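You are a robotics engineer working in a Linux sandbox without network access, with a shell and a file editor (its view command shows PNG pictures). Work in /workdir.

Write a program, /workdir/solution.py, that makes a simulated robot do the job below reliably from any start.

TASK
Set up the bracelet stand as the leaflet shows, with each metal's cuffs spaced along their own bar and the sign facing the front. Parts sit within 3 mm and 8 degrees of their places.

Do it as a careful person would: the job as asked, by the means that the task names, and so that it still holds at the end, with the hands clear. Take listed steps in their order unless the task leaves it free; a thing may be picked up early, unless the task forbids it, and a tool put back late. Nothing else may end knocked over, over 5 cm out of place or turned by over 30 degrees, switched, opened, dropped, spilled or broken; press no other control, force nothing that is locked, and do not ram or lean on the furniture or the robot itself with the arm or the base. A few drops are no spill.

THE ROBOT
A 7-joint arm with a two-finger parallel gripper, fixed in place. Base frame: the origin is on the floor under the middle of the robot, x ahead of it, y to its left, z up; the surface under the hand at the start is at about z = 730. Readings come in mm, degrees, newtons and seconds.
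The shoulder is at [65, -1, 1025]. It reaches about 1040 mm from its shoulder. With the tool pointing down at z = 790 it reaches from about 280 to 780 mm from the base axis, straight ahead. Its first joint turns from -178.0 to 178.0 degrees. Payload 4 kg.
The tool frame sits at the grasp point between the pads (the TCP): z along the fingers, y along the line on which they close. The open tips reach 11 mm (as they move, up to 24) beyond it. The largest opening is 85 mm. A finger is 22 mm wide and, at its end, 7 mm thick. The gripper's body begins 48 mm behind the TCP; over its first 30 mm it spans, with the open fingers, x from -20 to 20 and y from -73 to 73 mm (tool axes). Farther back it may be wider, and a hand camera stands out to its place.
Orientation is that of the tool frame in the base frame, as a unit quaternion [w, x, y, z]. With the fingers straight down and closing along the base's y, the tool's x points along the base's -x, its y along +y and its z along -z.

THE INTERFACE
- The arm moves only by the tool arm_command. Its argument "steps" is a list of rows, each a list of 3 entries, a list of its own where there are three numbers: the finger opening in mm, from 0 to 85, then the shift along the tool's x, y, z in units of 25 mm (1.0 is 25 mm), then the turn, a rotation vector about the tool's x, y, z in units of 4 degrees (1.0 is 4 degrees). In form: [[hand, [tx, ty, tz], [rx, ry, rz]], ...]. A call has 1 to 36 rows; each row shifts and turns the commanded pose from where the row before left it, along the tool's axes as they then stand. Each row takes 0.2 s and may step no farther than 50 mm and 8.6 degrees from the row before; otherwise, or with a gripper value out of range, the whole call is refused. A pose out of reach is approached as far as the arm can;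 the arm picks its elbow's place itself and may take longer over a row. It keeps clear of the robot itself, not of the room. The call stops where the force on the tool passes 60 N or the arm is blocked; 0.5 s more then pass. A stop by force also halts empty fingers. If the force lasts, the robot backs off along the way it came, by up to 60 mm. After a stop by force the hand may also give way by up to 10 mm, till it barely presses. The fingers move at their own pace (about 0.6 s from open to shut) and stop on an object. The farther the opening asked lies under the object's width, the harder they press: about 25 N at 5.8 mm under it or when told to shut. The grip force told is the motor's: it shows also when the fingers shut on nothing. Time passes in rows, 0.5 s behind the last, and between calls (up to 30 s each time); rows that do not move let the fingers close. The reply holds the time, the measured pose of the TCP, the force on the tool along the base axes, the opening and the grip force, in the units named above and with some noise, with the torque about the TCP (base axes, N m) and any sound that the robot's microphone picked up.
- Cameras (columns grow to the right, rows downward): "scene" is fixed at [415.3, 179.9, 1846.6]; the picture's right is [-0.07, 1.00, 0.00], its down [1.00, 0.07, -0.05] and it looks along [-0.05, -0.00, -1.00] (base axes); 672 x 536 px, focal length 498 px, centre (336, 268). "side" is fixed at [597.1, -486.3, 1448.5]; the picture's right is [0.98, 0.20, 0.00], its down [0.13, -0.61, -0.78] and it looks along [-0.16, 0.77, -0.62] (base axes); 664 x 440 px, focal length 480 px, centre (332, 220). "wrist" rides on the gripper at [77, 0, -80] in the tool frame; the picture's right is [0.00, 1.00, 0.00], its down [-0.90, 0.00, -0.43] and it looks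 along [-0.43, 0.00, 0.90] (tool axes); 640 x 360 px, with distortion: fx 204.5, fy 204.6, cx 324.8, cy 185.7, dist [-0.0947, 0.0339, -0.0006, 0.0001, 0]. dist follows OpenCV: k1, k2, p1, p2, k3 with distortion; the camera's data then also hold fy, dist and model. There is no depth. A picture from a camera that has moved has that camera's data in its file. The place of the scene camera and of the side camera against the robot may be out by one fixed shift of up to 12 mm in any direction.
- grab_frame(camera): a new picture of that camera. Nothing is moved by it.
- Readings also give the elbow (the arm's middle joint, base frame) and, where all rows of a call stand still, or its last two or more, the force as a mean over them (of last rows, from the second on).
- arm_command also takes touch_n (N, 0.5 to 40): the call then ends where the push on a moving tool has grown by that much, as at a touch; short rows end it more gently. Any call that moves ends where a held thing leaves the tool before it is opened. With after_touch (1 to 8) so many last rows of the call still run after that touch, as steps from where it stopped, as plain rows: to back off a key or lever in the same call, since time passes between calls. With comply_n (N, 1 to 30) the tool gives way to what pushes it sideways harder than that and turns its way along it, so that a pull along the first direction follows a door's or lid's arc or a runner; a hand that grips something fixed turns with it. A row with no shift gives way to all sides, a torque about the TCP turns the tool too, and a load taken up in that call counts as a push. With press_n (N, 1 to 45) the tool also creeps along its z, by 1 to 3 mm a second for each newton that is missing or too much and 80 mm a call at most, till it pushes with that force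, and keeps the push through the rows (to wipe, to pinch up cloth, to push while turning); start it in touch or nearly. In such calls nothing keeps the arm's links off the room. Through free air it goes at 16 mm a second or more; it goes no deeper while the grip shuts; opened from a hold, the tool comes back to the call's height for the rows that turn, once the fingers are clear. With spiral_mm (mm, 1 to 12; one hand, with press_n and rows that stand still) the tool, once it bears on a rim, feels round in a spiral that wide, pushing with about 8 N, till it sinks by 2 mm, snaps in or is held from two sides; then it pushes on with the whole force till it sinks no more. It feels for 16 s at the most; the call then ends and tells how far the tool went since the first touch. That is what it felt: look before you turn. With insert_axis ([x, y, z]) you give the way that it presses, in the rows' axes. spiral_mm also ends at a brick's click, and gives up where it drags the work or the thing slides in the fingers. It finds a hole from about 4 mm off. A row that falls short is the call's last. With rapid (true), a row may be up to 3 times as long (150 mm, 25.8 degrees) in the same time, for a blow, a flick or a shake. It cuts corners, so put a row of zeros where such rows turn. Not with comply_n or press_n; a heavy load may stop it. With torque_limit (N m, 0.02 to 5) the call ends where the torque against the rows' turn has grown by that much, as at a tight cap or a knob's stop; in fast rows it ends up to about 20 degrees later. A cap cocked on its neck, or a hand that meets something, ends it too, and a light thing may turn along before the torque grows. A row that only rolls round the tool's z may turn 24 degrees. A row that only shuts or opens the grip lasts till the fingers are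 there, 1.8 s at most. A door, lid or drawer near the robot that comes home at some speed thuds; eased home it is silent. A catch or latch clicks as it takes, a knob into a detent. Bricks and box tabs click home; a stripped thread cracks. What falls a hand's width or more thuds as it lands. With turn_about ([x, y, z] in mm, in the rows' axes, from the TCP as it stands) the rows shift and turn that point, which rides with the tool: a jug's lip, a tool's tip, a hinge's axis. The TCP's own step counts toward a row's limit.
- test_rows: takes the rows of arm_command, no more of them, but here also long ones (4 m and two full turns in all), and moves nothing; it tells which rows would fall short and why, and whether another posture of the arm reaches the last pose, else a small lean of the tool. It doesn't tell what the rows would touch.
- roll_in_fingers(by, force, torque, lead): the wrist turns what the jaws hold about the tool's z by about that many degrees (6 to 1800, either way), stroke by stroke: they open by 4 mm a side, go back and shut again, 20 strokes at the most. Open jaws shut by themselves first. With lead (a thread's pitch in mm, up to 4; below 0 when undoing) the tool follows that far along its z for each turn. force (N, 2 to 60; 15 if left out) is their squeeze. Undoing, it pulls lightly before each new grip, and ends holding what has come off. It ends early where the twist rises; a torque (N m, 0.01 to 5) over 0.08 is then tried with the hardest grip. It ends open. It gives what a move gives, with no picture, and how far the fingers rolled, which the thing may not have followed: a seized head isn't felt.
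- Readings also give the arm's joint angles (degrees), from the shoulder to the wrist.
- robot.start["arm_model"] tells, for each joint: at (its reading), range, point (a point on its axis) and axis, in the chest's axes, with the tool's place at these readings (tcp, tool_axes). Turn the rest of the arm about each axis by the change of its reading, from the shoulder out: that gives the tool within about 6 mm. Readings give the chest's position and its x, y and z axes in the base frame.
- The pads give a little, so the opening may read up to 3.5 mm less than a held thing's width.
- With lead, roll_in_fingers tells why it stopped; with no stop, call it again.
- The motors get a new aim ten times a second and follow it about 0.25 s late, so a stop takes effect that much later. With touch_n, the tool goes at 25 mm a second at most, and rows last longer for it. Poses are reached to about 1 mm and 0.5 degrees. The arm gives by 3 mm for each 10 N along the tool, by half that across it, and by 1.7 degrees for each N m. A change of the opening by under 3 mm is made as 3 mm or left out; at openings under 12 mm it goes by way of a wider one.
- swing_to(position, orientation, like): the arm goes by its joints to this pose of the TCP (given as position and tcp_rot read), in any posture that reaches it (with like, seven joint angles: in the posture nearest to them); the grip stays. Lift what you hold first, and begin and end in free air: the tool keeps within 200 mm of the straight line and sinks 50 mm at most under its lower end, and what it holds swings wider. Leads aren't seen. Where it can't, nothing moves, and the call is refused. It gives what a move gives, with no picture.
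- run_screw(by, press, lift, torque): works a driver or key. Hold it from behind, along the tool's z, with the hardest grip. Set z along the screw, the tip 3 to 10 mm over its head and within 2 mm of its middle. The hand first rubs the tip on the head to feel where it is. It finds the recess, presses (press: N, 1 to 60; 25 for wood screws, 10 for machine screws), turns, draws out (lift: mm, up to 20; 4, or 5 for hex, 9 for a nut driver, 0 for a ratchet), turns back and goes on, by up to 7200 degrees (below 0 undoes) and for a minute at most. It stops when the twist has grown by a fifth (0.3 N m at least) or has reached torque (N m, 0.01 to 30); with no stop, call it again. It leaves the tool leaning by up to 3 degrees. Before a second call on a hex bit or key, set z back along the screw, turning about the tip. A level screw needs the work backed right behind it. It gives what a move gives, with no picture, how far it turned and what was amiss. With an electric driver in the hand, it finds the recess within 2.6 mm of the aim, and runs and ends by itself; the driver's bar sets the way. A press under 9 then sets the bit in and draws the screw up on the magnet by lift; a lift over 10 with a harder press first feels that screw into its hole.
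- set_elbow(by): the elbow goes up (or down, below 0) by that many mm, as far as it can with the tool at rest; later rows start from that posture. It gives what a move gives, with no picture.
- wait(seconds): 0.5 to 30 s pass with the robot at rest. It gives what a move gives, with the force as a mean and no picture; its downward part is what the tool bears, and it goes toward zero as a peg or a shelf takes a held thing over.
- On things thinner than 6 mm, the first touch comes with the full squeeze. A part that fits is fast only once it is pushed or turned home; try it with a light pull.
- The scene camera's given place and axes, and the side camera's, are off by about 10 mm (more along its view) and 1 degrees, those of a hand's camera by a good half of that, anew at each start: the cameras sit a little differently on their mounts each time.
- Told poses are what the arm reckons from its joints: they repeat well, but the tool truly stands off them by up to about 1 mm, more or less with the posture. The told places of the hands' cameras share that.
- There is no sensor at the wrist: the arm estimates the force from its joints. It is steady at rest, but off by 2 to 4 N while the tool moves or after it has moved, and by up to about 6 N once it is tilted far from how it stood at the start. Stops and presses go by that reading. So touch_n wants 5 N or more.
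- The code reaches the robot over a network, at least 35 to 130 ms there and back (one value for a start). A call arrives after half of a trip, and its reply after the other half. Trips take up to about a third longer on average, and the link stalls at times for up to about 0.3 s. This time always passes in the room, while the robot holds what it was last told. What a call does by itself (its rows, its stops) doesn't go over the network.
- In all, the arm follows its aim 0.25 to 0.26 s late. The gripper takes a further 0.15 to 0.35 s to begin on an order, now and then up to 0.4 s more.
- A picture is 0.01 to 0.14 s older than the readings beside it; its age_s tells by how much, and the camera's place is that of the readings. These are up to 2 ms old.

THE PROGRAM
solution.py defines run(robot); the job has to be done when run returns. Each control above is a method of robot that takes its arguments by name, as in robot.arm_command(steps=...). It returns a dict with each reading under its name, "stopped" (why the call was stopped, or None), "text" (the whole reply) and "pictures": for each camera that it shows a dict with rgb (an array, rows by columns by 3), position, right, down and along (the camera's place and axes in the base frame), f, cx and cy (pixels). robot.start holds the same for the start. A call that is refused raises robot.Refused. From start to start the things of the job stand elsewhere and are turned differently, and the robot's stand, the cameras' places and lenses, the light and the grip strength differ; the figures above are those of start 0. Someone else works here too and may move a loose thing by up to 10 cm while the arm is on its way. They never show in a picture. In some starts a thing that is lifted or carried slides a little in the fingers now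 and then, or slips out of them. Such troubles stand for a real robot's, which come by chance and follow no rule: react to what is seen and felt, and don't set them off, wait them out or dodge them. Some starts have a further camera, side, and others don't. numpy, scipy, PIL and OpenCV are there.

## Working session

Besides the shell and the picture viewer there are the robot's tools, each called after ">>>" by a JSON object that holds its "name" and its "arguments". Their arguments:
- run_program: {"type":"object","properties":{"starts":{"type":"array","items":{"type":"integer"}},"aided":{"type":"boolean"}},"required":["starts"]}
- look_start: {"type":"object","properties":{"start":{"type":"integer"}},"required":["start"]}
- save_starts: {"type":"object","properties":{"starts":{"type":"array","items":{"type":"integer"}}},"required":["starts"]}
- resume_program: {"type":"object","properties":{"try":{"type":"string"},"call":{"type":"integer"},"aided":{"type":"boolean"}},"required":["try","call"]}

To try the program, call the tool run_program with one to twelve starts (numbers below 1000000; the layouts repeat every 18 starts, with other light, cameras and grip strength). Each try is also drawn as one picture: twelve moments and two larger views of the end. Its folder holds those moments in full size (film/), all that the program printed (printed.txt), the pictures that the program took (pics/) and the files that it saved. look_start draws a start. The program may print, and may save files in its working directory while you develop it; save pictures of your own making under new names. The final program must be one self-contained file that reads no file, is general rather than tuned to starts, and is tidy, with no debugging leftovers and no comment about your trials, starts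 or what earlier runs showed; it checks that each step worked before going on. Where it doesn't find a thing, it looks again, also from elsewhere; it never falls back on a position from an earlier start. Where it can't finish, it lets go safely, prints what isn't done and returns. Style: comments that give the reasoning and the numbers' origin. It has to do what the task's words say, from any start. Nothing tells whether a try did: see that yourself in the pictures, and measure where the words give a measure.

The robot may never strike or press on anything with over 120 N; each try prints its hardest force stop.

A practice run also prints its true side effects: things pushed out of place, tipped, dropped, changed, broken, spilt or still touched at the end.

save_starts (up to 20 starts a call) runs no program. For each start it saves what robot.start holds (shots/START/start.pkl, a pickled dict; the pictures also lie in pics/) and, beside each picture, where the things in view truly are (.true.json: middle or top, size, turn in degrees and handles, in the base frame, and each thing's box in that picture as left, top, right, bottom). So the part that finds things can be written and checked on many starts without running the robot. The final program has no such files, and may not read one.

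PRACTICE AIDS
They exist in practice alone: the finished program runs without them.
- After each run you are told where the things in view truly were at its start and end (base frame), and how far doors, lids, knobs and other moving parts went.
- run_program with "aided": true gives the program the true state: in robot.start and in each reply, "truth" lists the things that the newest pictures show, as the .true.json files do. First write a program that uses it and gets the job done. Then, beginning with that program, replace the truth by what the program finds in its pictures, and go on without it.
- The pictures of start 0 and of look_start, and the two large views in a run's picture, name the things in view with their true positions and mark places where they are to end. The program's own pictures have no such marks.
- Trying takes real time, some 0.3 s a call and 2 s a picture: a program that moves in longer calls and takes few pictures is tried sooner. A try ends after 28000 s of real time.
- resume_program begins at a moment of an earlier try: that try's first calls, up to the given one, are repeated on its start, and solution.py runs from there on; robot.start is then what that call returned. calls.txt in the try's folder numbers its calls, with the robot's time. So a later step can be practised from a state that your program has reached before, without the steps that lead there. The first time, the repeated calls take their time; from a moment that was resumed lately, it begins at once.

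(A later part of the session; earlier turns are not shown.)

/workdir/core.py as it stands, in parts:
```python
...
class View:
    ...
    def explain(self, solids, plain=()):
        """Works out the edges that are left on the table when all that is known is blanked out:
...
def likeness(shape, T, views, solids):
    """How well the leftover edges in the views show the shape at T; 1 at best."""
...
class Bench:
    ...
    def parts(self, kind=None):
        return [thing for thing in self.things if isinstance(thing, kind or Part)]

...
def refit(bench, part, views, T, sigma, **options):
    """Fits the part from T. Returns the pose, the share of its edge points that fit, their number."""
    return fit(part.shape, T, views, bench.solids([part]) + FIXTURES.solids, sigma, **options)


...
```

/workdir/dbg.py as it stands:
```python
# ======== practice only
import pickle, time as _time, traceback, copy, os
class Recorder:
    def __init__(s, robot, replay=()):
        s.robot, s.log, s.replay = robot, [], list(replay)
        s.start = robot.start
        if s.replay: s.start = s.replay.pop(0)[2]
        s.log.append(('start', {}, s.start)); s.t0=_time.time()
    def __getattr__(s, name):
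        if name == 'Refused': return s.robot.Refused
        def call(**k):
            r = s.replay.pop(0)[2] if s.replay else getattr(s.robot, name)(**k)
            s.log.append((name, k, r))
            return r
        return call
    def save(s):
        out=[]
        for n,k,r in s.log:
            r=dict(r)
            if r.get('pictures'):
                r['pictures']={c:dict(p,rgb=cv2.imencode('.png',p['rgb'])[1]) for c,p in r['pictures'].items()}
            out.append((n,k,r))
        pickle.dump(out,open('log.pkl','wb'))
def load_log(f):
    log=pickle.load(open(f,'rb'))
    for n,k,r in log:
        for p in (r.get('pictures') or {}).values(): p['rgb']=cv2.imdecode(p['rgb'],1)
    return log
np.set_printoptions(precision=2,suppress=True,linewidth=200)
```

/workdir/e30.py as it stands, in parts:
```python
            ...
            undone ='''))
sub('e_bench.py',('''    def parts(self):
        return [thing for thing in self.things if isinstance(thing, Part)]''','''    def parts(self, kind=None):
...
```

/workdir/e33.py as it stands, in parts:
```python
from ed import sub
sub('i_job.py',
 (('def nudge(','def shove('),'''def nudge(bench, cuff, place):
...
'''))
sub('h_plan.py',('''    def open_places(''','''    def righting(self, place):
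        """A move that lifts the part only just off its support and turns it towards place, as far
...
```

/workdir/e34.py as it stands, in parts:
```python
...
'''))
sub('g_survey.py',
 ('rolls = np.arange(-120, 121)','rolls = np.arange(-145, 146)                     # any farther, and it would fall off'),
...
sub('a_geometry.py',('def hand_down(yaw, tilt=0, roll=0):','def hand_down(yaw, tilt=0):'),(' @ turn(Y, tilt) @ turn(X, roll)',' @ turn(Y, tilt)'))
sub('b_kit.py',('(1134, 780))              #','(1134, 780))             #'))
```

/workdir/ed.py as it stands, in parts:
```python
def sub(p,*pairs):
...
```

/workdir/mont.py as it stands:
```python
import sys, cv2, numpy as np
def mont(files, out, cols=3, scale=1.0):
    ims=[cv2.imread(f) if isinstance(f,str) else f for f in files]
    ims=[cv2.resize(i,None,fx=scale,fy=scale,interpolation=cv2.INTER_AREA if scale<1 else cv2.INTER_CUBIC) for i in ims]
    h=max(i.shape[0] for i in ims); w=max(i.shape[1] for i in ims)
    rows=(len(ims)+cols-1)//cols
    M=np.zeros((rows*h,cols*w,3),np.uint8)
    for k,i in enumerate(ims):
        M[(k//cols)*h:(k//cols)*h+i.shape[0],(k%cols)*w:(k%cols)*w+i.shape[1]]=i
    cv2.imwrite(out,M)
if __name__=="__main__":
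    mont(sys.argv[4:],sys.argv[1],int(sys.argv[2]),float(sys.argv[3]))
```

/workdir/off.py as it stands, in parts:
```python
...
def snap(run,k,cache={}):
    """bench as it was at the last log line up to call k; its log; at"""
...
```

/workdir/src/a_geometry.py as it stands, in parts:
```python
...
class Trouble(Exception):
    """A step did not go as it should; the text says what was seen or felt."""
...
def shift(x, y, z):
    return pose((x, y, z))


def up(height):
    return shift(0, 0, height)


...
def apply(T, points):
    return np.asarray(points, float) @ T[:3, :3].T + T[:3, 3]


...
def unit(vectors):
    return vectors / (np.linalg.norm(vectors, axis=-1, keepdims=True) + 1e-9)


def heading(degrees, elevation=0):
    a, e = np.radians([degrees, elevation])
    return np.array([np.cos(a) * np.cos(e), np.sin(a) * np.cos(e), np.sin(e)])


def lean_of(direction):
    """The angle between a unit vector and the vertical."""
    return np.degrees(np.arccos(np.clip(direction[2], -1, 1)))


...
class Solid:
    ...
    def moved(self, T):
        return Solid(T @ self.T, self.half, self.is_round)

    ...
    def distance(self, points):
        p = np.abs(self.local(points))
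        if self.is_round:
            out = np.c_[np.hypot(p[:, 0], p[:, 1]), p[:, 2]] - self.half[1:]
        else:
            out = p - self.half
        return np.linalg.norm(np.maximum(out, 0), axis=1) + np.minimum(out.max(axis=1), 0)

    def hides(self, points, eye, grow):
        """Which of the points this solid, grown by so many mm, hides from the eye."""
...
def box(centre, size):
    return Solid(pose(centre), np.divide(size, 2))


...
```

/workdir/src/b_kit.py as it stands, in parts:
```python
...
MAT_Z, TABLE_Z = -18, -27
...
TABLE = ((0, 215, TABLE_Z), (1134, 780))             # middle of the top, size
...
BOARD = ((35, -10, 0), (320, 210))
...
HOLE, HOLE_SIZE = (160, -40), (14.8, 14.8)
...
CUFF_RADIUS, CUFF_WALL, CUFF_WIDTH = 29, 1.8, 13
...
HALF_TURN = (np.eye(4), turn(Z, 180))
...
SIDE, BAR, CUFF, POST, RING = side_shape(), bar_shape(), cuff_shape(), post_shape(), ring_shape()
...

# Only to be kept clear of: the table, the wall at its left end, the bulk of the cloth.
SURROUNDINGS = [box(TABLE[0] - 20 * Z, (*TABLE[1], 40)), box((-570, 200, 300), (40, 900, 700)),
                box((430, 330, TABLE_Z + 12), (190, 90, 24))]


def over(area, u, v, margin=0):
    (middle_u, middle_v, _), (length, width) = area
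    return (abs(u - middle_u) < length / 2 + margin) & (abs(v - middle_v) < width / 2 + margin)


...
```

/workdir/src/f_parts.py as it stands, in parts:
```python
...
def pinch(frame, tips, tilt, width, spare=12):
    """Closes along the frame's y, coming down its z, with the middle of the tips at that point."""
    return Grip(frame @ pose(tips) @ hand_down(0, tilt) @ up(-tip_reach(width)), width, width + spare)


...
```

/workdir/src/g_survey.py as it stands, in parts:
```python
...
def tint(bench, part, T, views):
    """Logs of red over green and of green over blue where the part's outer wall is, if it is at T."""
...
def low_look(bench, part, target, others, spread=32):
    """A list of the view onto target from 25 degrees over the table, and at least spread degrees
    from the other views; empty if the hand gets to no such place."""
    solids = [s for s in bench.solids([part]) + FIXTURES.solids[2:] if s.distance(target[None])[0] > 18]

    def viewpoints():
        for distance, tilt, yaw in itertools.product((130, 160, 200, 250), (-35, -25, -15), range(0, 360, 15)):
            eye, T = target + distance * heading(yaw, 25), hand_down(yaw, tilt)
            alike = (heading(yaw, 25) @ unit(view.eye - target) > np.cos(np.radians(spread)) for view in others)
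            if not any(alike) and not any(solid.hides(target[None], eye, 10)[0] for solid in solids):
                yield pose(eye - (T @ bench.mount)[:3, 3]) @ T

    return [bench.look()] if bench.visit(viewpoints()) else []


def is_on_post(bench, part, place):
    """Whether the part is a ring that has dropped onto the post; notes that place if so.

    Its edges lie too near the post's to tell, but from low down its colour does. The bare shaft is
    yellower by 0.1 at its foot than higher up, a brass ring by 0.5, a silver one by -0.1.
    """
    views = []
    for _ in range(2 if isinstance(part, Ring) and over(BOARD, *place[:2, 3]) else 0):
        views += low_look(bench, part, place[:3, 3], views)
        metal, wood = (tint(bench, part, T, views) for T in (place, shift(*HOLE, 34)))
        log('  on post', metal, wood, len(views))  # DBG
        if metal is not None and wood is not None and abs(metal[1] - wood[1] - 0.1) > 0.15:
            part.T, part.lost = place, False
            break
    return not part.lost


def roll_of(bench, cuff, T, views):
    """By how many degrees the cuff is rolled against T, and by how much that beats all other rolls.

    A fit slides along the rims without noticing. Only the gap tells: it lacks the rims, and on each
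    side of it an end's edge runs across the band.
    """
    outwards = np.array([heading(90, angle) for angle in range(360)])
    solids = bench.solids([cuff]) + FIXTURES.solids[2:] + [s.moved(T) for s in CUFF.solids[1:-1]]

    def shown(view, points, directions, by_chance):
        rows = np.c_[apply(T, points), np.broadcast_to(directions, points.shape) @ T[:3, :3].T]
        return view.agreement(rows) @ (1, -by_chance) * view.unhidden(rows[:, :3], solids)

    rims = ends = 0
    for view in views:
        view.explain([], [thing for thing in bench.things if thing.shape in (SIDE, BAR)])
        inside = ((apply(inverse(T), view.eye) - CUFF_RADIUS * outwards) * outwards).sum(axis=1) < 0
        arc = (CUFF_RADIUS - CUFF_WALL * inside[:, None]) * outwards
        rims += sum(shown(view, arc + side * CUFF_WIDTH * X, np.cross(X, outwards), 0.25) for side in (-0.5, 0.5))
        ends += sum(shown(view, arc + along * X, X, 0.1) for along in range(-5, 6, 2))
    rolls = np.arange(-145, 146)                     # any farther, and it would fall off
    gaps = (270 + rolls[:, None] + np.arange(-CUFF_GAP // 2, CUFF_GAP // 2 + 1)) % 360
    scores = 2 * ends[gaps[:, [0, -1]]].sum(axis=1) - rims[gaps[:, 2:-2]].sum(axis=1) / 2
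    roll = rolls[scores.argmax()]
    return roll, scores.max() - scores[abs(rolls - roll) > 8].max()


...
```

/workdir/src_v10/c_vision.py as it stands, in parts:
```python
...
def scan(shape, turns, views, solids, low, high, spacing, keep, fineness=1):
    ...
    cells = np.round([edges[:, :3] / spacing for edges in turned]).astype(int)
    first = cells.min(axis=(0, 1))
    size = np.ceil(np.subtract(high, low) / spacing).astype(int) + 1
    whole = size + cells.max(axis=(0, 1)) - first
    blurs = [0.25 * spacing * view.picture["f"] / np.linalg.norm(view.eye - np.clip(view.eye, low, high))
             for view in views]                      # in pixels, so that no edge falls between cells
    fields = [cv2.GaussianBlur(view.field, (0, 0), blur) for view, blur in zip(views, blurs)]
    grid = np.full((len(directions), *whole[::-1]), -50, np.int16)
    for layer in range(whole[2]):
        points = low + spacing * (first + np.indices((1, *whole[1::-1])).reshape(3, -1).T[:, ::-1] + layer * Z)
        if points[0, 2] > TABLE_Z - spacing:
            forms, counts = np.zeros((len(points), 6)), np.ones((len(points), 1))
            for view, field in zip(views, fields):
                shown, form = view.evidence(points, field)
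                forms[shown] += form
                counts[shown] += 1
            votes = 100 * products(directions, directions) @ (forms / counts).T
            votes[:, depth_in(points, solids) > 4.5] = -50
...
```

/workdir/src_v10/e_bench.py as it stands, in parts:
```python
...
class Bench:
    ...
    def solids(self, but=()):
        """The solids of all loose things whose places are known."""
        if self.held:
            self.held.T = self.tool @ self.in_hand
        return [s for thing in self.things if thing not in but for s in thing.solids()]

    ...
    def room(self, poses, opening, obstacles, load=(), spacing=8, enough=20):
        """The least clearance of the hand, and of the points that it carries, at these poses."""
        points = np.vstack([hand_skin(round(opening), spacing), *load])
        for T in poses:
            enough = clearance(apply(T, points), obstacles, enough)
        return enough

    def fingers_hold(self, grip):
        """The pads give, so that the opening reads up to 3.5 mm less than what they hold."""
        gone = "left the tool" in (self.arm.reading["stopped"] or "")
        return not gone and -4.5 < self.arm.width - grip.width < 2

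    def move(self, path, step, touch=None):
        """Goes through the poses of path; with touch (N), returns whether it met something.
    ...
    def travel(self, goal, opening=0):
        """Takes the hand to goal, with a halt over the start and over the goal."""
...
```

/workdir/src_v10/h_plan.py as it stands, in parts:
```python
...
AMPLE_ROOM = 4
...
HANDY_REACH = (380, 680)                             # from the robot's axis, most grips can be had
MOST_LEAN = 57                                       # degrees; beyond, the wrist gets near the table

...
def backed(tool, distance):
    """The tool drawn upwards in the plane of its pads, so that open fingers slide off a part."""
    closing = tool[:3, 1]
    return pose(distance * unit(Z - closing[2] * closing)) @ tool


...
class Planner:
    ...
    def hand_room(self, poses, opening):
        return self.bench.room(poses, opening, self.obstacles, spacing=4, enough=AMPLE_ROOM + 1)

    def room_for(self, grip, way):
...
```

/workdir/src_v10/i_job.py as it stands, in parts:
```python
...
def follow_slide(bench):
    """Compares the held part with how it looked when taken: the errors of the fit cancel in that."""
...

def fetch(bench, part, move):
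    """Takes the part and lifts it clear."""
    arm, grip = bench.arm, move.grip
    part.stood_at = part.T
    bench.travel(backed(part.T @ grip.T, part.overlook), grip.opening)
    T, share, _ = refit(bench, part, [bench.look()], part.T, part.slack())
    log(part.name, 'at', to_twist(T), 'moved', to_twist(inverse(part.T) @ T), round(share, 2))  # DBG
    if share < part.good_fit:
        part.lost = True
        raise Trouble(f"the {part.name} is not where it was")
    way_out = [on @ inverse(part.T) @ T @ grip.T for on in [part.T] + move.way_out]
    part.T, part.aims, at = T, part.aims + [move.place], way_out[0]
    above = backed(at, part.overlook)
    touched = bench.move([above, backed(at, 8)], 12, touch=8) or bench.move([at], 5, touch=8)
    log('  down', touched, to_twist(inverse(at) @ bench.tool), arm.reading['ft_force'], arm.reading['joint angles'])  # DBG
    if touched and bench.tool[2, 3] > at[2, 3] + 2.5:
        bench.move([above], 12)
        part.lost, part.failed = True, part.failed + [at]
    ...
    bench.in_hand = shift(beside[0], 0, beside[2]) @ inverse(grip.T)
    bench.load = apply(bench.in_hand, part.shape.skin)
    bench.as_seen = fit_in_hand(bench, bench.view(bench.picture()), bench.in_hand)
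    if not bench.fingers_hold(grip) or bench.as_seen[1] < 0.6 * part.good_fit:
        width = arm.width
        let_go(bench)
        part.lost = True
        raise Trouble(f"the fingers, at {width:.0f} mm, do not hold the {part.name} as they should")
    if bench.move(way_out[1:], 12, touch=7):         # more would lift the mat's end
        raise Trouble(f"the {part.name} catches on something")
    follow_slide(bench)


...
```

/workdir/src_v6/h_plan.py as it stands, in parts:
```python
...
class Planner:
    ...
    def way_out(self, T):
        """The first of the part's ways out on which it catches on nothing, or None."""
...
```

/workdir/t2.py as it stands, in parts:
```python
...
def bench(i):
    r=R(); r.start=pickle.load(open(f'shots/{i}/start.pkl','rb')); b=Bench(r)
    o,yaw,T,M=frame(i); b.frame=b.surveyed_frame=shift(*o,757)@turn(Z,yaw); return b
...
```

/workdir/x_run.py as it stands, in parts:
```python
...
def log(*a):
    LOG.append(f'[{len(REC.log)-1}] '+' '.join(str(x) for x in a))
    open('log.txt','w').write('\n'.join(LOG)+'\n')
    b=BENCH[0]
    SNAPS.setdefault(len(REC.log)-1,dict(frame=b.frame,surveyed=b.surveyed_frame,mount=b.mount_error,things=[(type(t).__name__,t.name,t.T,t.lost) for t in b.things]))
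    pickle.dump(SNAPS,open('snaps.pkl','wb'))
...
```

```bash
cd /workdir && cp -r src src_v11 && cat t75.py | head -40; cat > e35.py <<'EOF'
from ed import sub
sub('e_bench.py',("        return not gone and -4.5 < self.arm.width - grip.width < 2\n","        return not gone and max(grip.width - 4.5, 1) < self.arm.width < grip.width + 2\n"))
sub('b_kit.py',(("# Only to be kept clear of","\n\n\ndef over"),'''# Only to be kept clear of: the table, the wall at its left end, the bulk of the cloth.
WALL = box((-570, 200, 300), (40, 900, 700))
SURROUNDINGS = [box(TABLE[0] - 20 * Z, (*TABLE[1], 40)), WALL, box((430, 330, TABLE_Z + 12), (190, 90, 24))]'''))
sub('h_plan.py',('''        return self.bench.room(poses, opening, self.obstacles, spacing=4, enough=AMPLE_ROOM + 1)
''','''        return self.bench.room(poses, opening, [*self.obstacles, BY_WALL], spacing=4, enough=AMPLE_ROOM + 1)
'''),("MOST_LEAN = 57 ","BY_WALL = WALL.moved(shift(10, 0, 0))                # here the hand gains no room to travel by going up\nMOST_LEAN = 57 "))
sub('i_job.py',('''def fetch(bench, part, move):
''','''def lift_clear(bench):
    """Lifts the held part along its way out, and farther by as much as it slides down in the fingers."""
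    path = bench.way_out[1:]
    clear = apply(path[-1], bench.load)[:, 2].min()
    for _ in range(4):
        if bench.move(path, 12, touch=7):            # more would lift the mat's end
            raise Trouble(f"the {bench.held.name} catches on something")
        follow_slide(bench)
        sunk = clear - apply(bench.tool, bench.load)[:, 2].min()
        if sunk < 3:
            break
        log('  sunk', round(sunk, 1))  # DBG
        path = [up(sunk) @ bench.tool]
        bench.way_out += path


def fetch(bench, part, move):
'''),('''    bench.travel(backed(part.T @ grip.T, part.overlook), grip.opening)
''','''    try:
        bench.travel(backed(part.T @ grip.T, part.overlook), grip.opening)
    except Trouble:
        part.failed.append(part.T @ grip.T)
        raise
'''),('''    if bench.move(way_out[1:], 12, touch=7):         # more would lift the mat's end
        raise Trouble(f"the {part.name} catches on something")
    follow_slide(bench)
''','''    lift_clear(bench)
'''))
sub('g_survey.py',(("    Its edges lie too near the post's","\n\n\ndef roll_of"),'''    From above, its edges lie too near the post's to tell. From low down they have a likeness of
    about 0.12, the bare post of under 0.03, and its colour tells too: the bare shaft is yellower by
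    0.1 at its foot than higher up, a brass ring by 0.5, a silver one by -0.1.
    """
    if isinstance(part, Ring) and over(BOARD, *place[:2, 3]):
        views = low_look(bench, part, place[:3, 3], [])
        views += low_look(bench, part, place[:3, 3], views)
        for view in views:
            view.explain([])
        metal, wood = (tint(bench, part, T, views) for T in (place, shift(*HOLE, 34)))
        unlike_wood = 0 if metal is None or wood is None else abs(metal[1] - wood[1] - 0.1)
        log('  on post', metal, wood, len(views), round(likeness(RING, place, views, bench.solids()), 2))  # DBG
        if likeness(RING, place, views, bench.solids()) + unlike_wood > 0.17:
            part.T, part.lost = place, False
    return not part.lost'''))
EOF
python3 e35.py && python3 build.py dbg.py x_run.py && awk 'length>110 && !/# DBG/ {print FILENAME": "FNR": "$0}' src/*.py; grep -h "on post" runs/0[234]*/log.txt | wc -l
```

```text
from off import *
def test(b,views,zs,tag):
    rings=b.parts(Ring); r=rings[1]
    for x in rings: x.lost=True
    out=[]
    for z in zs:
        T,s,n=refit(b,r,views,shift(*HOLE,z),(.5,.5,.3,.3,.3,.01))
        for v in views: v.explain([])
        # flanks only
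        tot=np.zeros(2)
        for v in views:
            rows=v.outline(RING,T); rows=rows[v.unhidden(rows[:,:3],b.solids()+[s_.moved(T) for s_ in RING.solids])]
            tot+=v.agreement(rows).sum(0)
        out.append(f'{z}: {s:.2f} {tot[0]/max(tot[1],1):.2f} ({n})')
    print(tag,len(views),*out,sep=' | ')
b,lg,at=snap('040_start139',1901)
test(b,[at(1897),at(1901)],(14.7,23.1,33,36),'139 low')
for d in sorted(glob.glob('runs/039*')):
    run=d[5:]; L=open(d+'/log.txt').read().split('\n')
    k=[int(l[1:].split(']')[0]) for l in L if 'inspect post' in l][-1]
    b,lg,at=snap(run,k)
    ks=[j for j in range(k-14,k+1) if lg[j][0]=='grab_frame'][-3:]
    test(b,[at(j) for j in ks],(14.7,23.1),run+' bare')
    # low looks at the bare post before it was taken
    k=[int(l[1:].split(']')[0]) for l in L if ' peg ' in l]
    if k:
        b,lg,at=snap(run,k[-1]); post=b.parts(Post)[0]; ks=[j for j in range(k[-1]-12,k[-1]+1) if lg[j][0]=='grab_frame'][-2:]
        H=HOLE; HOLE=tuple(post.T[:2,3]); test(b,[at(j) for j in ks],np.round(post.T[2,3]+np.array([14.7,23.1]),1),'   low bare'); HOLE=H
src/c_vision.py: 246:         points = low + spacing * (first + np.indices((1, *whole[1::-1])).reshape(3, -1).T[:, ::-1] + layer * Z)
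src/f_parts.py: 166:     leeway = (2.3, 4.8)                              # no slot guides it: the task's limits, less a fit's error
src/f_parts.py: 219:         grips = [pinch(spin, (0, 0, 14 + 0.2 * abs(tilt)), tilt, 16.6, 20) for tilt in TILTS for spin in spins]
src/f_parts.py: 221:         for aside, (z, width), tilt in itertools.product((0, 12, -12, 24, -24), ((24, 16.6), (5, 29.2)), TILTS[::2]):
src/f_parts.py: 267:                  for tilt in (0, 4, -4, 8, -8, 12, -12, 16, -16) for along in (27.5, -27.5) for half in HALF_TURN]
src/f_parts.py: 268:         grips += [pinch(half, (-np.sign(tilt) * 52, 0, 26), tilt, 6) for tilt in TILTS[9:] for half in HALF_TURN]
src/g_survey.py: 124:     groups = [[lean for lean in leans if abs(lean - lean_of(T[:3, :3] @ part.axis)) < 65] for leans in part.leans]
src/g_survey.py: 189:     middle, leans = apply(T, part.shape.middle), lean_of(T[:3, :3] @ part.axis) + np.array([0, 7, -7, 14, -14])
src/g_survey.py: 257:         for distance, tilt, yaw in itertools.product((130, 160, 200, 250), (-35, -25, -15), range(0, 360, 15)):
src/g_survey.py: 259:             alike = (heading(yaw, 25) @ unit(view.eye - target) > np.cos(np.radians(spread)) for view in others)
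src/g_survey.py: 304:         rims += sum(shown(view, arc + side * CUFF_WIDTH * X, np.cross(X, outwards), 0.25) for side in (-0.5, 0.5))
src/h_plan.py: 213:         for tilt, height, aside in itertools.product((0, 20, -20, 40, -40, 52, -52), heights, (90, -90, 0, 180)):
2
```

```bash
cd /workdir && grep "on post" runs/0[234]*/log.txt; cat > t77.py <<'EOF'
from off import *
def test(b,views,hole,zs,tag):
    rings=b.parts(Ring); r=rings[1]
    for x in rings: x.lost=True
    out=[]
    for v in views: v.explain([])
    for z in zs:
        P=shift(*hole,z)
        T,s,n=refit(b,r,views,P,(.5,.5,.3,.3,.3,.01))
        m,w=(tint(b,r,Q,views) for Q in (P,shift(*hole,34+zs[0]-14.7)))
        u=0 if m is None or w is None else abs(m[1]-w[1]-.1)
        out.append(f'{z}: {likeness(RING,P,views,b.solids()):.2f} {likeness(RING,T,views,b.solids()):.2f} col {u:.2f}')
    print(tag,len(views),*out,sep=' | ')
b,lg,at=snap('040_start139',1901)
test(b,[at(1897),at(1901)],HOLE,(14.7,23.1),'139 low')
for d in sorted(glob.glob('runs/039*')):
    run=d[5:]; L=open(d+'/log.txt').read().split('\n')
    k=[int(l[1:].split(']')[0]) for l in L if ' peg ' in l]
    if k:
        b,lg,at=snap(run,k[-1]); post=b.parts(Post)[0]; ks=[j for j in range(k[-1]-12,k[-1]+1) if lg[j][0]=='grab_frame'][-2:]
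        test(b,[at(j) for j in ks],post.T[:2,3],np.round(post.T[2,3]+np.array([14.7,23.1]),1),'   low bare')
EOF
OMP_NUM_THREADS=1 python3 t77.py
```

```text
runs/040_start139/log.txt:[1897]   on post [0.19 0.23] [0.18 0.28] 1
runs/040_start139/log.txt:[1901]   on post [0.18 0.2 ] [0.17 0.25] 2
139 low | 2 | 14.7: 0.10 0.10 col 0.54 | 23.1: 0.11 0.13 col 0.15
   low bare | 2 | 9.7: 0.01 0.01 col 0.02 | 18.1: -0.02 -0.02 col 0.02
   low bare | 2 | 10.3: -0.01 -0.00 col 0.01 | 18.7: -0.03 -0.03 col 0.03
   low bare | 2 | 0.7: 0.01 0.02 col 0.04 | 9.1: -0.10 -0.10 col 0.10
   low bare | 2 | 10.3: -0.02 -0.02 col 0.02 | 18.7: -0.06 -0.06 col 0.06
   low bare | 2 | 0.7: -0.02 -0.02 col 0.02 | 9.1: -0.07 -0.07 col 0.09
   low bare | 2 | 10.0: -0.01 -0.01 col 0.03 | 18.4: -0.07 -0.07 col 0.05
   low bare | 2 | 0.7: -0.02 -0.02 col 0.03 | 9.1: -0.08 -0.07 col 0.03
   low bare | 2 | 10.1: 0.01 0.03 col 0.01 | 18.5: -0.06 -0.05 col 0.06
```

```bash
cd /workdir && cat > e36.py <<'EOF'
from ed import sub
sub('c_vision.py',('''        points = low + spacing * (first + np.indices((1, *whole[1::-1])).reshape(3, -1).T[:, ::-1] + layer * Z)
''','''        points = low + spacing * (lowest_layer + layer * Z)
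'''),('''    for layer in range(whole[2]):
''','''    lowest_layer = first + np.indices((1, *whole[1::-1])).reshape(3, -1).T[:, ::-1]
    for layer in range(whole[2]):
'''))
sub('f_parts.py',("# no slot guides it: the task's limits, less a fit's error","# unguided: the task's limits, less a fit's error"),
('''        grips = [pinch(spin, (0, 0, 14 + 0.2 * abs(tilt)), tilt, 16.6, 20) for tilt in TILTS for spin in spins]
''','''        grips = [pinch(spin, (0, 0, 14 + 0.2 * abs(tilt)), tilt, 16.6, 20)
                 for tilt in TILTS for spin in spins]
'''),('''        for aside, (z, width), tilt in itertools.product((0, 12, -12, 24, -24), ((24, 16.6), (5, 29.2)), TILTS[::2]):
''','''        sites = ((24, 16.6), (5, 29.2))              # height and diameter
        for aside, (z, width), tilt in itertools.product((0, 12, -12, 24, -24), sites, TILTS[::2]):
'''),('''                 for tilt in (0, 4, -4, 8, -8, 12, -12, 16, -16) for along in (27.5, -27.5) for half in HALF_TURN]
''','''                 for tilt in (0, 4, -4, 8, -8, 12, -12, 16, -16)
                 for along in (27.5, -27.5) for half in HALF_TURN]
'''),('''        grips += [pinch(half, (-np.sign(tilt) * 52, 0, 26), tilt, 6) for tilt in TILTS[9:] for half in HALF_TURN]
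''','''        grips += [pinch(half, (-np.sign(tilt) * 52, 0, 26), tilt, 6)
                  for tilt in TILTS[9:] for half in HALF_TURN]
'''))
sub('g_survey.py',("unlike_wood > 0.17","unlike_wood > 0.15"),('''    groups = [[lean for lean in leans if abs(lean - lean_of(T[:3, :3] @ part.axis)) < 65] for leans in part.leans]
''','''    seeming = lean_of(T[:3, :3] @ part.axis)
    groups = [[lean for lean in leans if abs(lean - seeming) < 65] for leans in part.leans]
'''),('''    middle, leans = apply(T, part.shape.middle), lean_of(T[:3, :3] @ part.axis) + np.array([0, 7, -7, 14, -14])
''','''    middle = apply(T, part.shape.middle)
    leans = lean_of(T[:3, :3] @ part.axis) + np.array([0, 7, -7, 14, -14])
'''),('''        for distance, tilt, yaw in itertools.product((130, 160, 200, 250), (-35, -25, -15), range(0, 360, 15)):
''','''        for distance, tilt, yaw in itertools.product((130, 160, 200, 250), (-35, -25, -15), yaws):
'''),('''            alike = (heading(yaw, 25) @ unit(view.eye - target) > np.cos(np.radians(spread)) for view in others)
            if not any(alike) and not any(solid.hides(target[None], eye, 10)[0] for solid in solids):
''','''            if not any(solid.hides(target[None], eye, 10)[0] for solid in solids):
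'''),('''if s.distance(target[None])[0] > 18]
''','''if s.distance(target[None])[0] > 18]
    yaws = [yaw for yaw in range(0, 360, 15) if all(
        heading(yaw, 25) @ unit(view.eye - target) <= np.cos(np.radians(spread)) for view in others)]
'''),('''        rims += sum(shown(view, arc + side * CUFF_WIDTH * X, np.cross(X, outwards), 0.25) for side in (-0.5, 0.5))
''','''        rims += sum(shown(view, arc + side * CUFF_WIDTH * X, np.cross(X, outwards), 0.25)
                    for side in (-0.5, 0.5))
'''))
sub('h_plan.py',('''        for tilt, height, aside in itertools.product((0, 20, -20, 40, -40, 52, -52), heights, (90, -90, 0, 180)):
''','''        tilts = (0, 20, -20, 40, -40, 52, -52)
        for tilt, height, aside in itertools.product(tilts, heights, (90, -90, 0, 180)):
'''))
EOF
python3 e36.py && python3 build.py dbg.py x_run.py && awk 'length>110 && !/# DBG/ {print FILENAME": "FNR": "$0}' src/*.py; python3 names.py | grep -v "unused local"
```

```text
unused globals ['run']
unused methods []
stored never loaded []
```

>>> {"name": "run_program", "arguments": {"starts": [141,142,143,144,145,146,147,148,149]}}

```text
start 141: the program ran to its end; ended at 1173 s after 654 calls; force stops 0; side effects: none; picture: runs/041_start141/film.png
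truly, at the start (base frame, mm): stepped side middle [441.0, 284.0, 811.0], turned -90.0 degrees; stepped side middle [441.0, 236.0, 811.0], turned -90.0 degrees; velvet bar middle [431.0, 184.0, 751.0], turned 0.0 degrees; velvet bar middle [431.0, 129.0, 751.0], turned 0.0 degrees; velvet bar middle [431.0, 74.0, 751.0], turned 0.0 degrees; copper cuff middle [401.0, -428.0, 776.0], turned -90.0 degrees; copper cuff middle [301.0, -380.0, 776.0], turned -90.0 degrees; copper cuff middle [501.0, -476.0, 776.0], turned -90.0 degrees; brass cuff middle [301.0, -476.0, 776.0], turned -90.0 degrees; brass cuff middle [401.0, -380.0, 776.0], turned -90.0 degrees; brass cuff middle [501.0, -428.0, 776.0], turned -90.0 degrees; aluminium cuff middle [501.0, -380.0, 776.0], turned -90.0 degrees; aluminium cuff middle [401.0, -476.0, 776.0], turned -90.0 degrees; aluminium cuff middle [301.0, -428.0, 776.0], turned -90.0 degrees; shop sign middle [269.0, 144.0, 760.0], turned -90.0 degrees; ring post middle [572.0, -155.0, 767.0], turned -123.0 degrees
truly, at the end (base frame, mm): stepped side middle [370.0, 7.0, 816.0], turned -90.0 degrees; stepped side middle [371.0, -193.0, 816.0], turned -90.0 degrees; velvet bar middle [433.0, -94.0, 878.0], turned -90.0 degrees; velvet bar middle [371.0, -93.0, 848.0], turned -90.0 degrees; velvet bar middle [309.0, -92.0, 818.0], turned -90.0 degrees; copper cuff middle [309.0, -93.0, 805.0], turned -89.0 degrees; copper cuff middle [309.0, -37.0, 805.0], turned -90.0 degrees; copper cuff middle [309.0, -148.0, 805.0], turned -90.0 degrees; brass cuff middle [370.0, -39.0, 835.0], turned -90.0 degrees; brass cuff middle [370.0, -93.0, 835.0], turned -90.0 degrees; brass cuff middle [371.0, -148.0, 835.0], turned -90.0 degrees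; aluminium cuff middle [433.0, -148.0, 865.0], turned -90.0 degrees; aluminium cuff middle [433.0, -93.0, 865.0], turned -90.0 degrees; aluminium cuff middle [432.0, -38.0, 865.0], turned -90.0 degrees; shop sign middle [267.0, -94.0, 765.0], turned -90.0 degrees; ring post middle [331.0, -253.0, 782.0], turned 0.0 degrees
The stand is set up.

start 142: the program ran to its end; ended at 1150 s after 630 calls; force stops 0; side effects: none; picture: runs/041_start142/film.png
truly, at the start (base frame, mm): stepped side middle [491.0, 284.0, 811.0], turned -90.0 degrees; stepped side middle [491.0, 236.0, 811.0], turned -90.0 degrees; velvet bar middle [481.0, 184.0, 751.0], turned 0.0 degrees; velvet bar middle [481.0, 129.0, 751.0], turned 0.0 degrees; velvet bar middle [481.0, 74.0, 751.0], turned 0.0 degrees; copper cuff middle [451.0, -428.0, 776.0], turned -90.0 degrees; copper cuff middle [351.0, -380.0, 776.0], turned -90.0 degrees; copper cuff middle [551.0, -476.0, 776.0], turned -90.0 degrees; brass cuff middle [351.0, -476.0, 776.0], turned -90.0 degrees; brass cuff middle [451.0, -380.0, 776.0], turned -90.0 degrees; brass cuff middle [551.0, -428.0, 776.0], turned -90.0 degrees; aluminium cuff middle [551.0, -380.0, 776.0], turned -90.0 degrees; aluminium cuff middle [451.0, -476.0, 776.0], turned -90.0 degrees; aluminium cuff middle [351.0, -428.0, 776.0], turned -90.0 degrees; shop sign middle [319.0, 144.0, 760.0], turned -90.0 degrees; ring post middle [270.0, -212.0, 767.0], turned -133.0 degrees
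truly, at the end (base frame, mm): stepped side middle [421.0, 7.0, 816.0], turned -90.0 degrees; stepped side middle [421.0, -193.0, 816.0], turned -90.0 degrees; velvet bar middle [483.0, -93.0, 878.0], turned -90.0 degrees; velvet bar middle [421.0, -93.0, 848.0], turned -90.0 degrees; velvet bar middle [359.0, -92.0, 818.0], turned -90.0 degrees; copper cuff middle [360.0, -93.0, 805.0], turned -90.0 degrees; copper cuff middle [359.0, -38.0, 805.0], turned -89.0 degrees; copper cuff middle [359.0, -148.0, 805.0], turned -88.0 degrees; brass cuff middle [421.0, -39.0, 835.0], turned -89.0 degrees; brass cuff middle [421.0, -94.0, 835.0], turned -90.0 degrees; brass cuff middle [420.0, -149.0, 835.0], turned -90.0 degrees; aluminium cuff middle [483.0, -148.0, 865.0], turned -90.0 degrees; aluminium cuff middle [482.0, -93.0, 865.0], turned -90.0 degrees; aluminium cuff middle [483.0, -39.0, 865.0], turned -90.0 degrees; shop sign middle [317.0, -93.0, 765.0], turned -90.0 degrees; ring post middle [381.0, -253.0, 782.0], turned 89.0 degrees
The stand is set up.

start 143: the program ran to its end; ended at 1280 s after 685 calls; force stops 0; side effects: none; picture: runs/041_start143/film.png
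truly, at the start (base frame, mm): stepped side middle [491.0, 284.0, 811.0], turned -90.0 degrees; stepped side middle [491.0, 236.0, 811.0], turned -90.0 degrees; velvet bar middle [481.0, 184.0, 751.0], turned 0.0 degrees; velvet bar middle [481.0, 129.0, 751.0], turned 0.0 degrees; velvet bar middle [481.0, 74.0, 751.0], turned 0.0 degrees; copper cuff middle [451.0, -428.0, 776.0], turned -90.0 degrees; copper cuff middle [351.0, -380.0, 776.0], turned -90.0 degrees; copper cuff middle [551.0, -476.0, 776.0], turned -90.0 degrees; brass cuff middle [351.0, -476.0, 776.0], turned -90.0 degrees; brass cuff middle [451.0, -380.0, 776.0], turned -90.0 degrees; brass cuff middle [551.0, -428.0, 776.0], turned -90.0 degrees; aluminium cuff middle [551.0, -380.0, 776.0], turned -90.0 degrees; aluminium cuff middle [451.0, -476.0, 776.0], turned -90.0 degrees; aluminium cuff middle [351.0, -428.0, 776.0], turned -90.0 degrees; shop sign middle [319.0, 144.0, 760.0], turned -90.0 degrees; ring post middle [563.0, -249.0, 776.0], turned -131.0 degrees
truly, at the end (base frame, mm): stepped side middle [421.0, 7.0, 816.0], turned -90.0 degrees; stepped side middle [421.0, -193.0, 816.0], turned -90.0 degrees; velvet bar middle [483.0, -92.0, 878.0], turned -90.0 degrees; velvet bar middle [421.0, -93.0, 848.0], turned -90.0 degrees; velvet bar middle [360.0, -92.0, 818.0], turned -90.0 degrees; copper cuff middle [360.0, -93.0, 805.0], turned -90.0 degrees; copper cuff middle [360.0, -39.0, 805.0], turned -90.0 degrees; copper cuff middle [360.0, -148.0, 805.0], turned -90.0 degrees; brass cuff middle [420.0, -38.0, 835.0], turned -90.0 degrees; brass cuff middle [422.0, -93.0, 835.0], turned -90.0 degrees; brass cuff middle [422.0, -147.0, 835.0], turned -90.0 degrees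; aluminium cuff middle [483.0, -148.0, 865.0], turned -90.0 degrees; aluminium cuff middle [483.0, -93.0, 865.0], turned -90.0 degrees; aluminium cuff middle [483.0, -37.0, 865.0], turned -90.0 degrees; shop sign middle [317.0, -92.0, 765.0], turned -90.0 degrees; ring post middle [381.0, -253.0, 782.0], turned -90.0 degrees
The stand is set up.

start 144: the program ran to its end; ended at 1348 s after 739 calls; force stops 0; side effects: none; picture: runs/041_start144/film.png
truly, at the start (base frame, mm): stepped side middle [182.0, 583.0, 811.0], turned -45.0 degrees; stepped side middle [216.0, 549.0, 811.0], turned -45.0 degrees; velvet bar middle [245.0, 506.0, 751.0], turned 45.0 degrees; velvet bar middle [284.0, 467.0, 751.0], turned 45.0 degrees; velvet bar middle [323.0, 428.0, 751.0], turned 45.0 degrees; copper cuff middle [657.0, 52.0, 776.0], turned -45.0 degrees; copper cuff middle [552.0, 15.0, 776.0], turned -45.0 degrees; copper cuff middle [762.0, 88.0, 776.0], turned -45.0 degrees; brass cuff middle [620.0, -53.0, 776.0], turned -45.0 degrees; brass cuff middle [623.0, 86.0, 776.0], turned -45.0 degrees; brass cuff middle [728.0, 122.0, 776.0], turned -45.0 degrees; aluminium cuff middle [694.0, 156.0, 776.0], turned -45.0 degrees; aluminium cuff middle [691.0, 18.0, 776.0], turned -45.0 degrees; aluminium cuff middle [586.0, -19.0, 776.0], turned -45.0 degrees; shop sign middle [159.0, 363.0, 760.0], turned -45.0 degrees; ring post middle [684.0, 219.0, 776.0], turned 79.0 degrees
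truly, at the end (base frame, mm): stepped side middle [329.0, 339.0, 816.0], turned -45.0 degrees; stepped side middle [469.0, 196.0, 816.0], turned -45.0 degrees; velvet bar middle [443.0, 311.0, 878.0], turned -45.0 degrees; velvet bar middle [398.0, 268.0, 848.0], turned -45.0 degrees; velvet bar middle [355.0, 224.0, 818.0], turned -45.0 degrees; copper cuff middle [355.0, 224.0, 805.0], turned -44.0 degrees; copper cuff middle [317.0, 263.0, 805.0], turned -45.0 degrees; copper cuff middle [393.0, 184.0, 805.0], turned -45.0 degrees; brass cuff middle [360.0, 307.0, 835.0], turned -44.0 degrees; brass cuff middle [399.0, 267.0, 835.0], turned -45.0 degrees; brass cuff middle [437.0, 229.0, 835.0], turned -44.0 degrees; aluminium cuff middle [481.0, 272.0, 865.0], turned -45.0 degrees; aluminium cuff middle [442.0, 311.0, 865.0], turned -45.0 degrees; aluminium cuff middle [404.0, 350.0, 865.0], turned -45.0 degrees; shop sign middle [326.0, 194.0, 765.0], turned -45.0 degrees; ring post middle [484.0, 126.0, 782.0], turned -135.0 degrees
Trouble: the side slipped out of the fingers.
The stand is set up.

start 145: the program ran to its end; ended at 1286 s after 705 calls; force stops 0; side effects: none; picture: runs/041_start145/film.png
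truly, at the start (base frame, mm): stepped side middle [252.0, 583.0, 811.0], turned -45.0 degrees; stepped side middle [286.0, 549.0, 811.0], turned -45.0 degrees; velvet bar middle [316.0, 506.0, 751.0], turned 45.0 degrees; velvet bar middle [355.0, 467.0, 751.0], turned 45.0 degrees; velvet bar middle [394.0, 428.0, 751.0], turned 45.0 degrees; copper cuff middle [728.0, 52.0, 776.0], turned -45.0 degrees; copper cuff middle [623.0, 15.0, 776.0], turned -45.0 degrees; copper cuff middle [832.0, 88.0, 776.0], turned -45.0 degrees; brass cuff middle [691.0, -53.0, 776.0], turned -45.0 degrees; brass cuff middle [694.0, 86.0, 776.0], turned -45.0 degrees; brass cuff middle [798.0, 122.0, 776.0], turned -45.0 degrees; aluminium cuff middle [764.0, 156.0, 776.0], turned -45.0 degrees; aluminium cuff middle [762.0, 18.0, 776.0], turned -45.0 degrees; aluminium cuff middle [657.0, -19.0, 776.0], turned -45.0 degrees; shop sign middle [230.0, 363.0, 760.0], turned -45.0 degrees; ring post middle [375.0, 148.0, 767.0], turned -104.0 degrees
truly, at the end (base frame, mm): stepped side middle [398.0, 338.0, 816.0], turned -45.0 degrees; stepped side middle [540.0, 196.0, 816.0], turned -45.0 degrees; velvet bar middle [513.0, 311.0, 878.0], turned -45.0 degrees; velvet bar middle [469.0, 267.0, 848.0], turned -45.0 degrees; velvet bar middle [424.0, 224.0, 818.0], turned -45.0 degrees; copper cuff middle [426.0, 222.0, 805.0], turned -45.0 degrees; copper cuff middle [386.0, 262.0, 805.0], turned -44.0 degrees; copper cuff middle [464.0, 183.0, 805.0], turned -45.0 degrees; brass cuff middle [431.0, 305.0, 835.0], turned -45.0 degrees; brass cuff middle [470.0, 266.0, 835.0], turned -45.0 degrees; brass cuff middle [508.0, 228.0, 835.0], turned -45.0 degrees; aluminium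 cuff middle [552.0, 272.0, 865.0], turned -45.0 degrees; aluminium cuff middle [513.0, 310.0, 865.0], turned -45.0 degrees; aluminium cuff middle [474.0, 350.0, 865.0], turned -45.0 degrees; shop sign middle [396.0, 193.0, 765.0], turned -45.0 degrees; ring post middle [555.0, 126.0, 782.0], turned 135.0 degrees
The stand is set up.

start 146: the program ran to its end; ended at 1104 s after 574 calls; force stops 0; side effects: none; picture: runs/041_start146/film.png
truly, at the start (base frame, mm): stepped side middle [182.0, 583.0, 811.0], turned -45.0 degrees; stepped side middle [216.0, 549.0, 811.0], turned -45.0 degrees; velvet bar middle [245.0, 506.0, 751.0], turned 45.0 degrees; velvet bar middle [284.0, 467.0, 751.0], turned 45.0 degrees; velvet bar middle [323.0, 428.0, 751.0], turned 45.0 degrees; copper cuff middle [657.0, 52.0, 776.0], turned -45.0 degrees; copper cuff middle [552.0, 15.0, 776.0], turned -45.0 degrees; copper cuff middle [762.0, 88.0, 776.0], turned -45.0 degrees; brass cuff middle [620.0, -53.0, 776.0], turned -45.0 degrees; brass cuff middle [623.0, 86.0, 776.0], turned -45.0 degrees; brass cuff middle [728.0, 122.0, 776.0], turned -45.0 degrees; aluminium cuff middle [694.0, 156.0, 776.0], turned -45.0 degrees; aluminium cuff middle [691.0, 18.0, 776.0], turned -45.0 degrees; aluminium cuff middle [586.0, -19.0, 776.0], turned -45.0 degrees; shop sign middle [159.0, 363.0, 760.0], turned -45.0 degrees; ring post middle [663.0, 230.0, 776.0], turned -20.0 degrees
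truly, at the end (base frame, mm): stepped side middle [328.0, 338.0, 816.0], turned -45.0 degrees; stepped side middle [470.0, 197.0, 816.0], turned -45.0 degrees; velvet bar middle [443.0, 312.0, 878.0], turned -45.0 degrees; velvet bar middle [399.0, 267.0, 848.0], turned -45.0 degrees; velvet bar middle [355.0, 223.0, 818.0], turned -45.0 degrees; copper cuff middle [355.0, 223.0, 805.0], turned -45.0 degrees; copper cuff middle [316.0, 262.0, 805.0], turned -45.0 degrees; copper cuff middle [394.0, 185.0, 805.0], turned -44.0 degrees; brass cuff middle [359.0, 305.0, 835.0], turned -45.0 degrees; brass cuff middle [399.0, 267.0, 835.0], turned -45.0 degrees; brass cuff middle [438.0, 229.0, 835.0], turned -44.0 degrees; aluminium cuff middle [482.0, 273.0, 865.0], turned -44.0 degrees; aluminium cuff middle [443.0, 311.0, 865.0], turned -45.0 degrees; aluminium cuff middle [404.0, 350.0, 865.0], turned -45.0 degrees; shop sign middle [325.0, 193.0, 765.0], turned -45.0 degrees; ring post middle [483.0, 126.0, 782.0], turned 135.0 degrees
The stand is set up.

start 147: the program ran to its end; ended at 2465 s after 1155 calls; force stops 0; side effects: none; picture: runs/041_start147/film.png
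truly, at the start (base frame, mm): stepped side middle [252.0, 654.0, 811.0], turned -45.0 degrees; stepped side middle [286.0, 620.0, 811.0], turned -45.0 degrees; velvet bar middle [316.0, 576.0, 751.0], turned 45.0 degrees; velvet bar middle [355.0, 537.0, 751.0], turned 45.0 degrees; velvet bar middle [394.0, 499.0, 751.0], turned 45.0 degrees; copper cuff middle [728.0, 122.0, 776.0], turned -45.0 degrees; copper cuff middle [623.0, 86.0, 776.0], turned -45.0 degrees; copper cuff middle [832.0, 159.0, 776.0], turned -45.0 degrees; brass cuff middle [691.0, 18.0, 776.0], turned -45.0 degrees; brass cuff middle [694.0, 156.0, 776.0], turned -45.0 degrees; brass cuff middle [798.0, 193.0, 776.0], turned -45.0 degrees; aluminium cuff middle [764.0, 227.0, 776.0], turned -45.0 degrees; aluminium cuff middle [762.0, 88.0, 776.0], turned -45.0 degrees; aluminium cuff middle [657.0, 52.0, 776.0], turned -45.0 degrees; shop sign middle [230.0, 433.0, 760.0], turned -45.0 degrees; ring post middle [593.0, 444.0, 776.0], turned 62.0 degrees
truly, at the end (base frame, mm): stepped side middle [413.0, 412.0, 816.0], turned -43.0 degrees; stepped side middle [561.0, 277.0, 816.0], turned -43.0 degrees; velvet bar middle [529.0, 391.0, 878.0], turned -42.0 degrees; velvet bar middle [487.0, 345.0, 848.0], turned 138.0 degrees; velvet bar middle [444.0, 300.0, 818.0], turned -42.0 degrees; copper cuff middle [445.0, 299.0, 805.0], turned -42.0 degrees; copper cuff middle [404.0, 337.0, 805.0], turned -42.0 degrees; copper cuff middle [485.0, 262.0, 805.0], turned -42.0 degrees; brass cuff middle [446.0, 381.0, 835.0], turned -42.0 degrees; brass cuff middle [486.0, 345.0, 835.0], turned -42.0 degrees; brass cuff middle [527.0, 307.0, 835.0], turned -42.0 degrees; aluminium cuff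 middle [570.0, 353.0, 865.0], turned -42.0 degrees; aluminium cuff middle [529.0, 390.0, 865.0], turned -43.0 degrees; aluminium cuff middle [488.0, 427.0, 865.0], turned -42.0 degrees; shop sign middle [417.0, 268.0, 765.0], turned -43.0 degrees; ring post middle [578.0, 207.0, 782.0], turned -43.0 degrees
Trouble: the side slipped out of the fingers.
Trouble: the bar slipped out of the fingers.
Trouble: the aluminium cuff slipped out of the fingers.
Trouble: the aluminium cuff slipped out of the fingers.
Trouble: the aluminium cuff slipped out of the fingers.
Trouble: the aluminium cuff is not where it was.
The stand is set up.

start 148: the program ran to its end; ended at 1144 s after 601 calls; force stops 0; side effects: none; picture: runs/041_start148/film.png
truly, at the start (base frame, mm): stepped side middle [182.0, 654.0, 811.0], turned -45.0 degrees; stepped side middle [216.0, 620.0, 811.0], turned -45.0 degrees; velvet bar middle [245.0, 576.0, 751.0], turned 45.0 degrees; velvet bar middle [284.0, 537.0, 751.0], turned 45.0 degrees; velvet bar middle [323.0, 499.0, 751.0], turned 45.0 degrees; copper cuff middle [657.0, 122.0, 776.0], turned -45.0 degrees; copper cuff middle [552.0, 86.0, 776.0], turned -45.0 degrees; copper cuff middle [762.0, 159.0, 776.0], turned -45.0 degrees; brass cuff middle [620.0, 18.0, 776.0], turned -45.0 degrees; brass cuff middle [623.0, 156.0, 776.0], turned -45.0 degrees; brass cuff middle [728.0, 193.0, 776.0], turned -45.0 degrees; aluminium cuff middle [694.0, 227.0, 776.0], turned -45.0 degrees; aluminium cuff middle [691.0, 88.0, 776.0], turned -45.0 degrees; aluminium cuff middle [586.0, 52.0, 776.0], turned -45.0 degrees; shop sign middle [159.0, 433.0, 760.0], turned -45.0 degrees; ring post middle [416.0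, 105.0, 767.0], turned -86.0 degrees
truly, at the end (base frame, mm): stepped side middle [328.0, 409.0, 816.0], turned -45.0 degrees; stepped side middle [469.0, 267.0, 816.0], turned -45.0 degrees; velvet bar middle [443.0, 382.0, 878.0], turned -45.0 degrees; velvet bar middle [399.0, 338.0, 848.0], turned -45.0 degrees; velvet bar middle [354.0, 295.0, 818.0], turned -45.0 degrees; copper cuff middle [355.0, 294.0, 805.0], turned -44.0 degrees; copper cuff middle [317.0, 333.0, 805.0], turned -45.0 degrees; copper cuff middle [394.0, 255.0, 805.0], turned -45.0 degrees; brass cuff middle [360.0, 376.0, 835.0], turned -45.0 degrees; brass cuff middle [399.0, 338.0, 835.0], turned -45.0 degrees; brass cuff middle [438.0, 299.0, 835.0], turned -45.0 degrees; aluminium cuff middle [482.0, 343.0, 865.0], turned -45.0 degrees; aluminium cuff middle [443.0, 382.0, 865.0], turned -45.0 degrees; aluminium cuff middle [403.0, 422.0, 865.0], turned -45.0 degrees; shop sign middle [325.0, 264.0, 765.0], turned -45.0 degrees; ring post middle [484.0, 196.0, 782.0], turned 45.0 degrees
The stand is set up.

start 149: the program ran to its end; ended at 1088 s after 584 calls; force stops 0; side effects: none; picture: runs/041_start149/film.png
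truly, at the start (base frame, mm): stepped side middle [491.0, 184.0, 811.0], turned -90.0 degrees; stepped side middle [491.0, 136.0, 811.0], turned -90.0 degrees; velvet bar middle [481.0, 84.0, 751.0], turned 0.0 degrees; velvet bar middle [481.0, 29.0, 751.0], turned 0.0 degrees; velvet bar middle [481.0, -26.0, 751.0], turned 0.0 degrees; copper cuff middle [451.0, -528.0, 776.0], turned -90.0 degrees; copper cuff middle [351.0, -480.0, 776.0], turned -90.0 degrees; copper cuff middle [551.0, -576.0, 776.0], turned -90.0 degrees; brass cuff middle [351.0, -576.0, 776.0], turned -90.0 degrees; brass cuff middle [451.0, -480.0, 776.0], turned -90.0 degrees; brass cuff middle [551.0, -528.0, 776.0], turned -90.0 degrees; aluminium cuff middle [551.0, -480.0, 776.0], turned -90.0 degrees; aluminium cuff middle [451.0, -576.0, 776.0], turned -90.0 degrees; aluminium cuff middle [351.0, -528.0, 776.0], turned -90.0 degrees; shop sign middle [319.0, 44.0, 760.0], turned -90.0 degrees; ring post middle [590.0, -177.0, 776.0], turned -14.0 degrees
truly, at the end (base frame, mm): stepped side middle [421.0, -93.0, 816.0], turned -90.0 degrees; stepped side middle [422.0, -293.0, 816.0], turned -90.0 degrees; velvet bar middle [483.0, -193.0, 878.0], turned -90.0 degrees; velvet bar middle [421.0, -193.0, 848.0], turned -90.0 degrees; velvet bar middle [360.0, -194.0, 818.0], turned -90.0 degrees; copper cuff middle [359.0, -194.0, 805.0], turned -90.0 degrees; copper cuff middle [360.0, -137.0, 805.0], turned -90.0 degrees; copper cuff middle [360.0, -248.0, 805.0], turned -90.0 degrees; brass cuff middle [421.0, -138.0, 835.0], turned -89.0 degrees; brass cuff middle [421.0, -193.0, 835.0], turned -90.0 degrees; brass cuff middle [421.0, -248.0, 835.0], turned -90.0 degrees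; aluminium cuff middle [484.0, -249.0, 865.0], turned -90.0 degrees; aluminium cuff middle [483.0, -193.0, 865.0], turned -90.0 degrees; aluminium cuff middle [483.0, -139.0, 865.0], turned -90.0 degrees; shop sign middle [317.0, -193.0, 765.0], turned -90.0 degrees; ring post middle [381.0, -353.0, 782.0], turned -180.0 degrees
The stand is set up.
```

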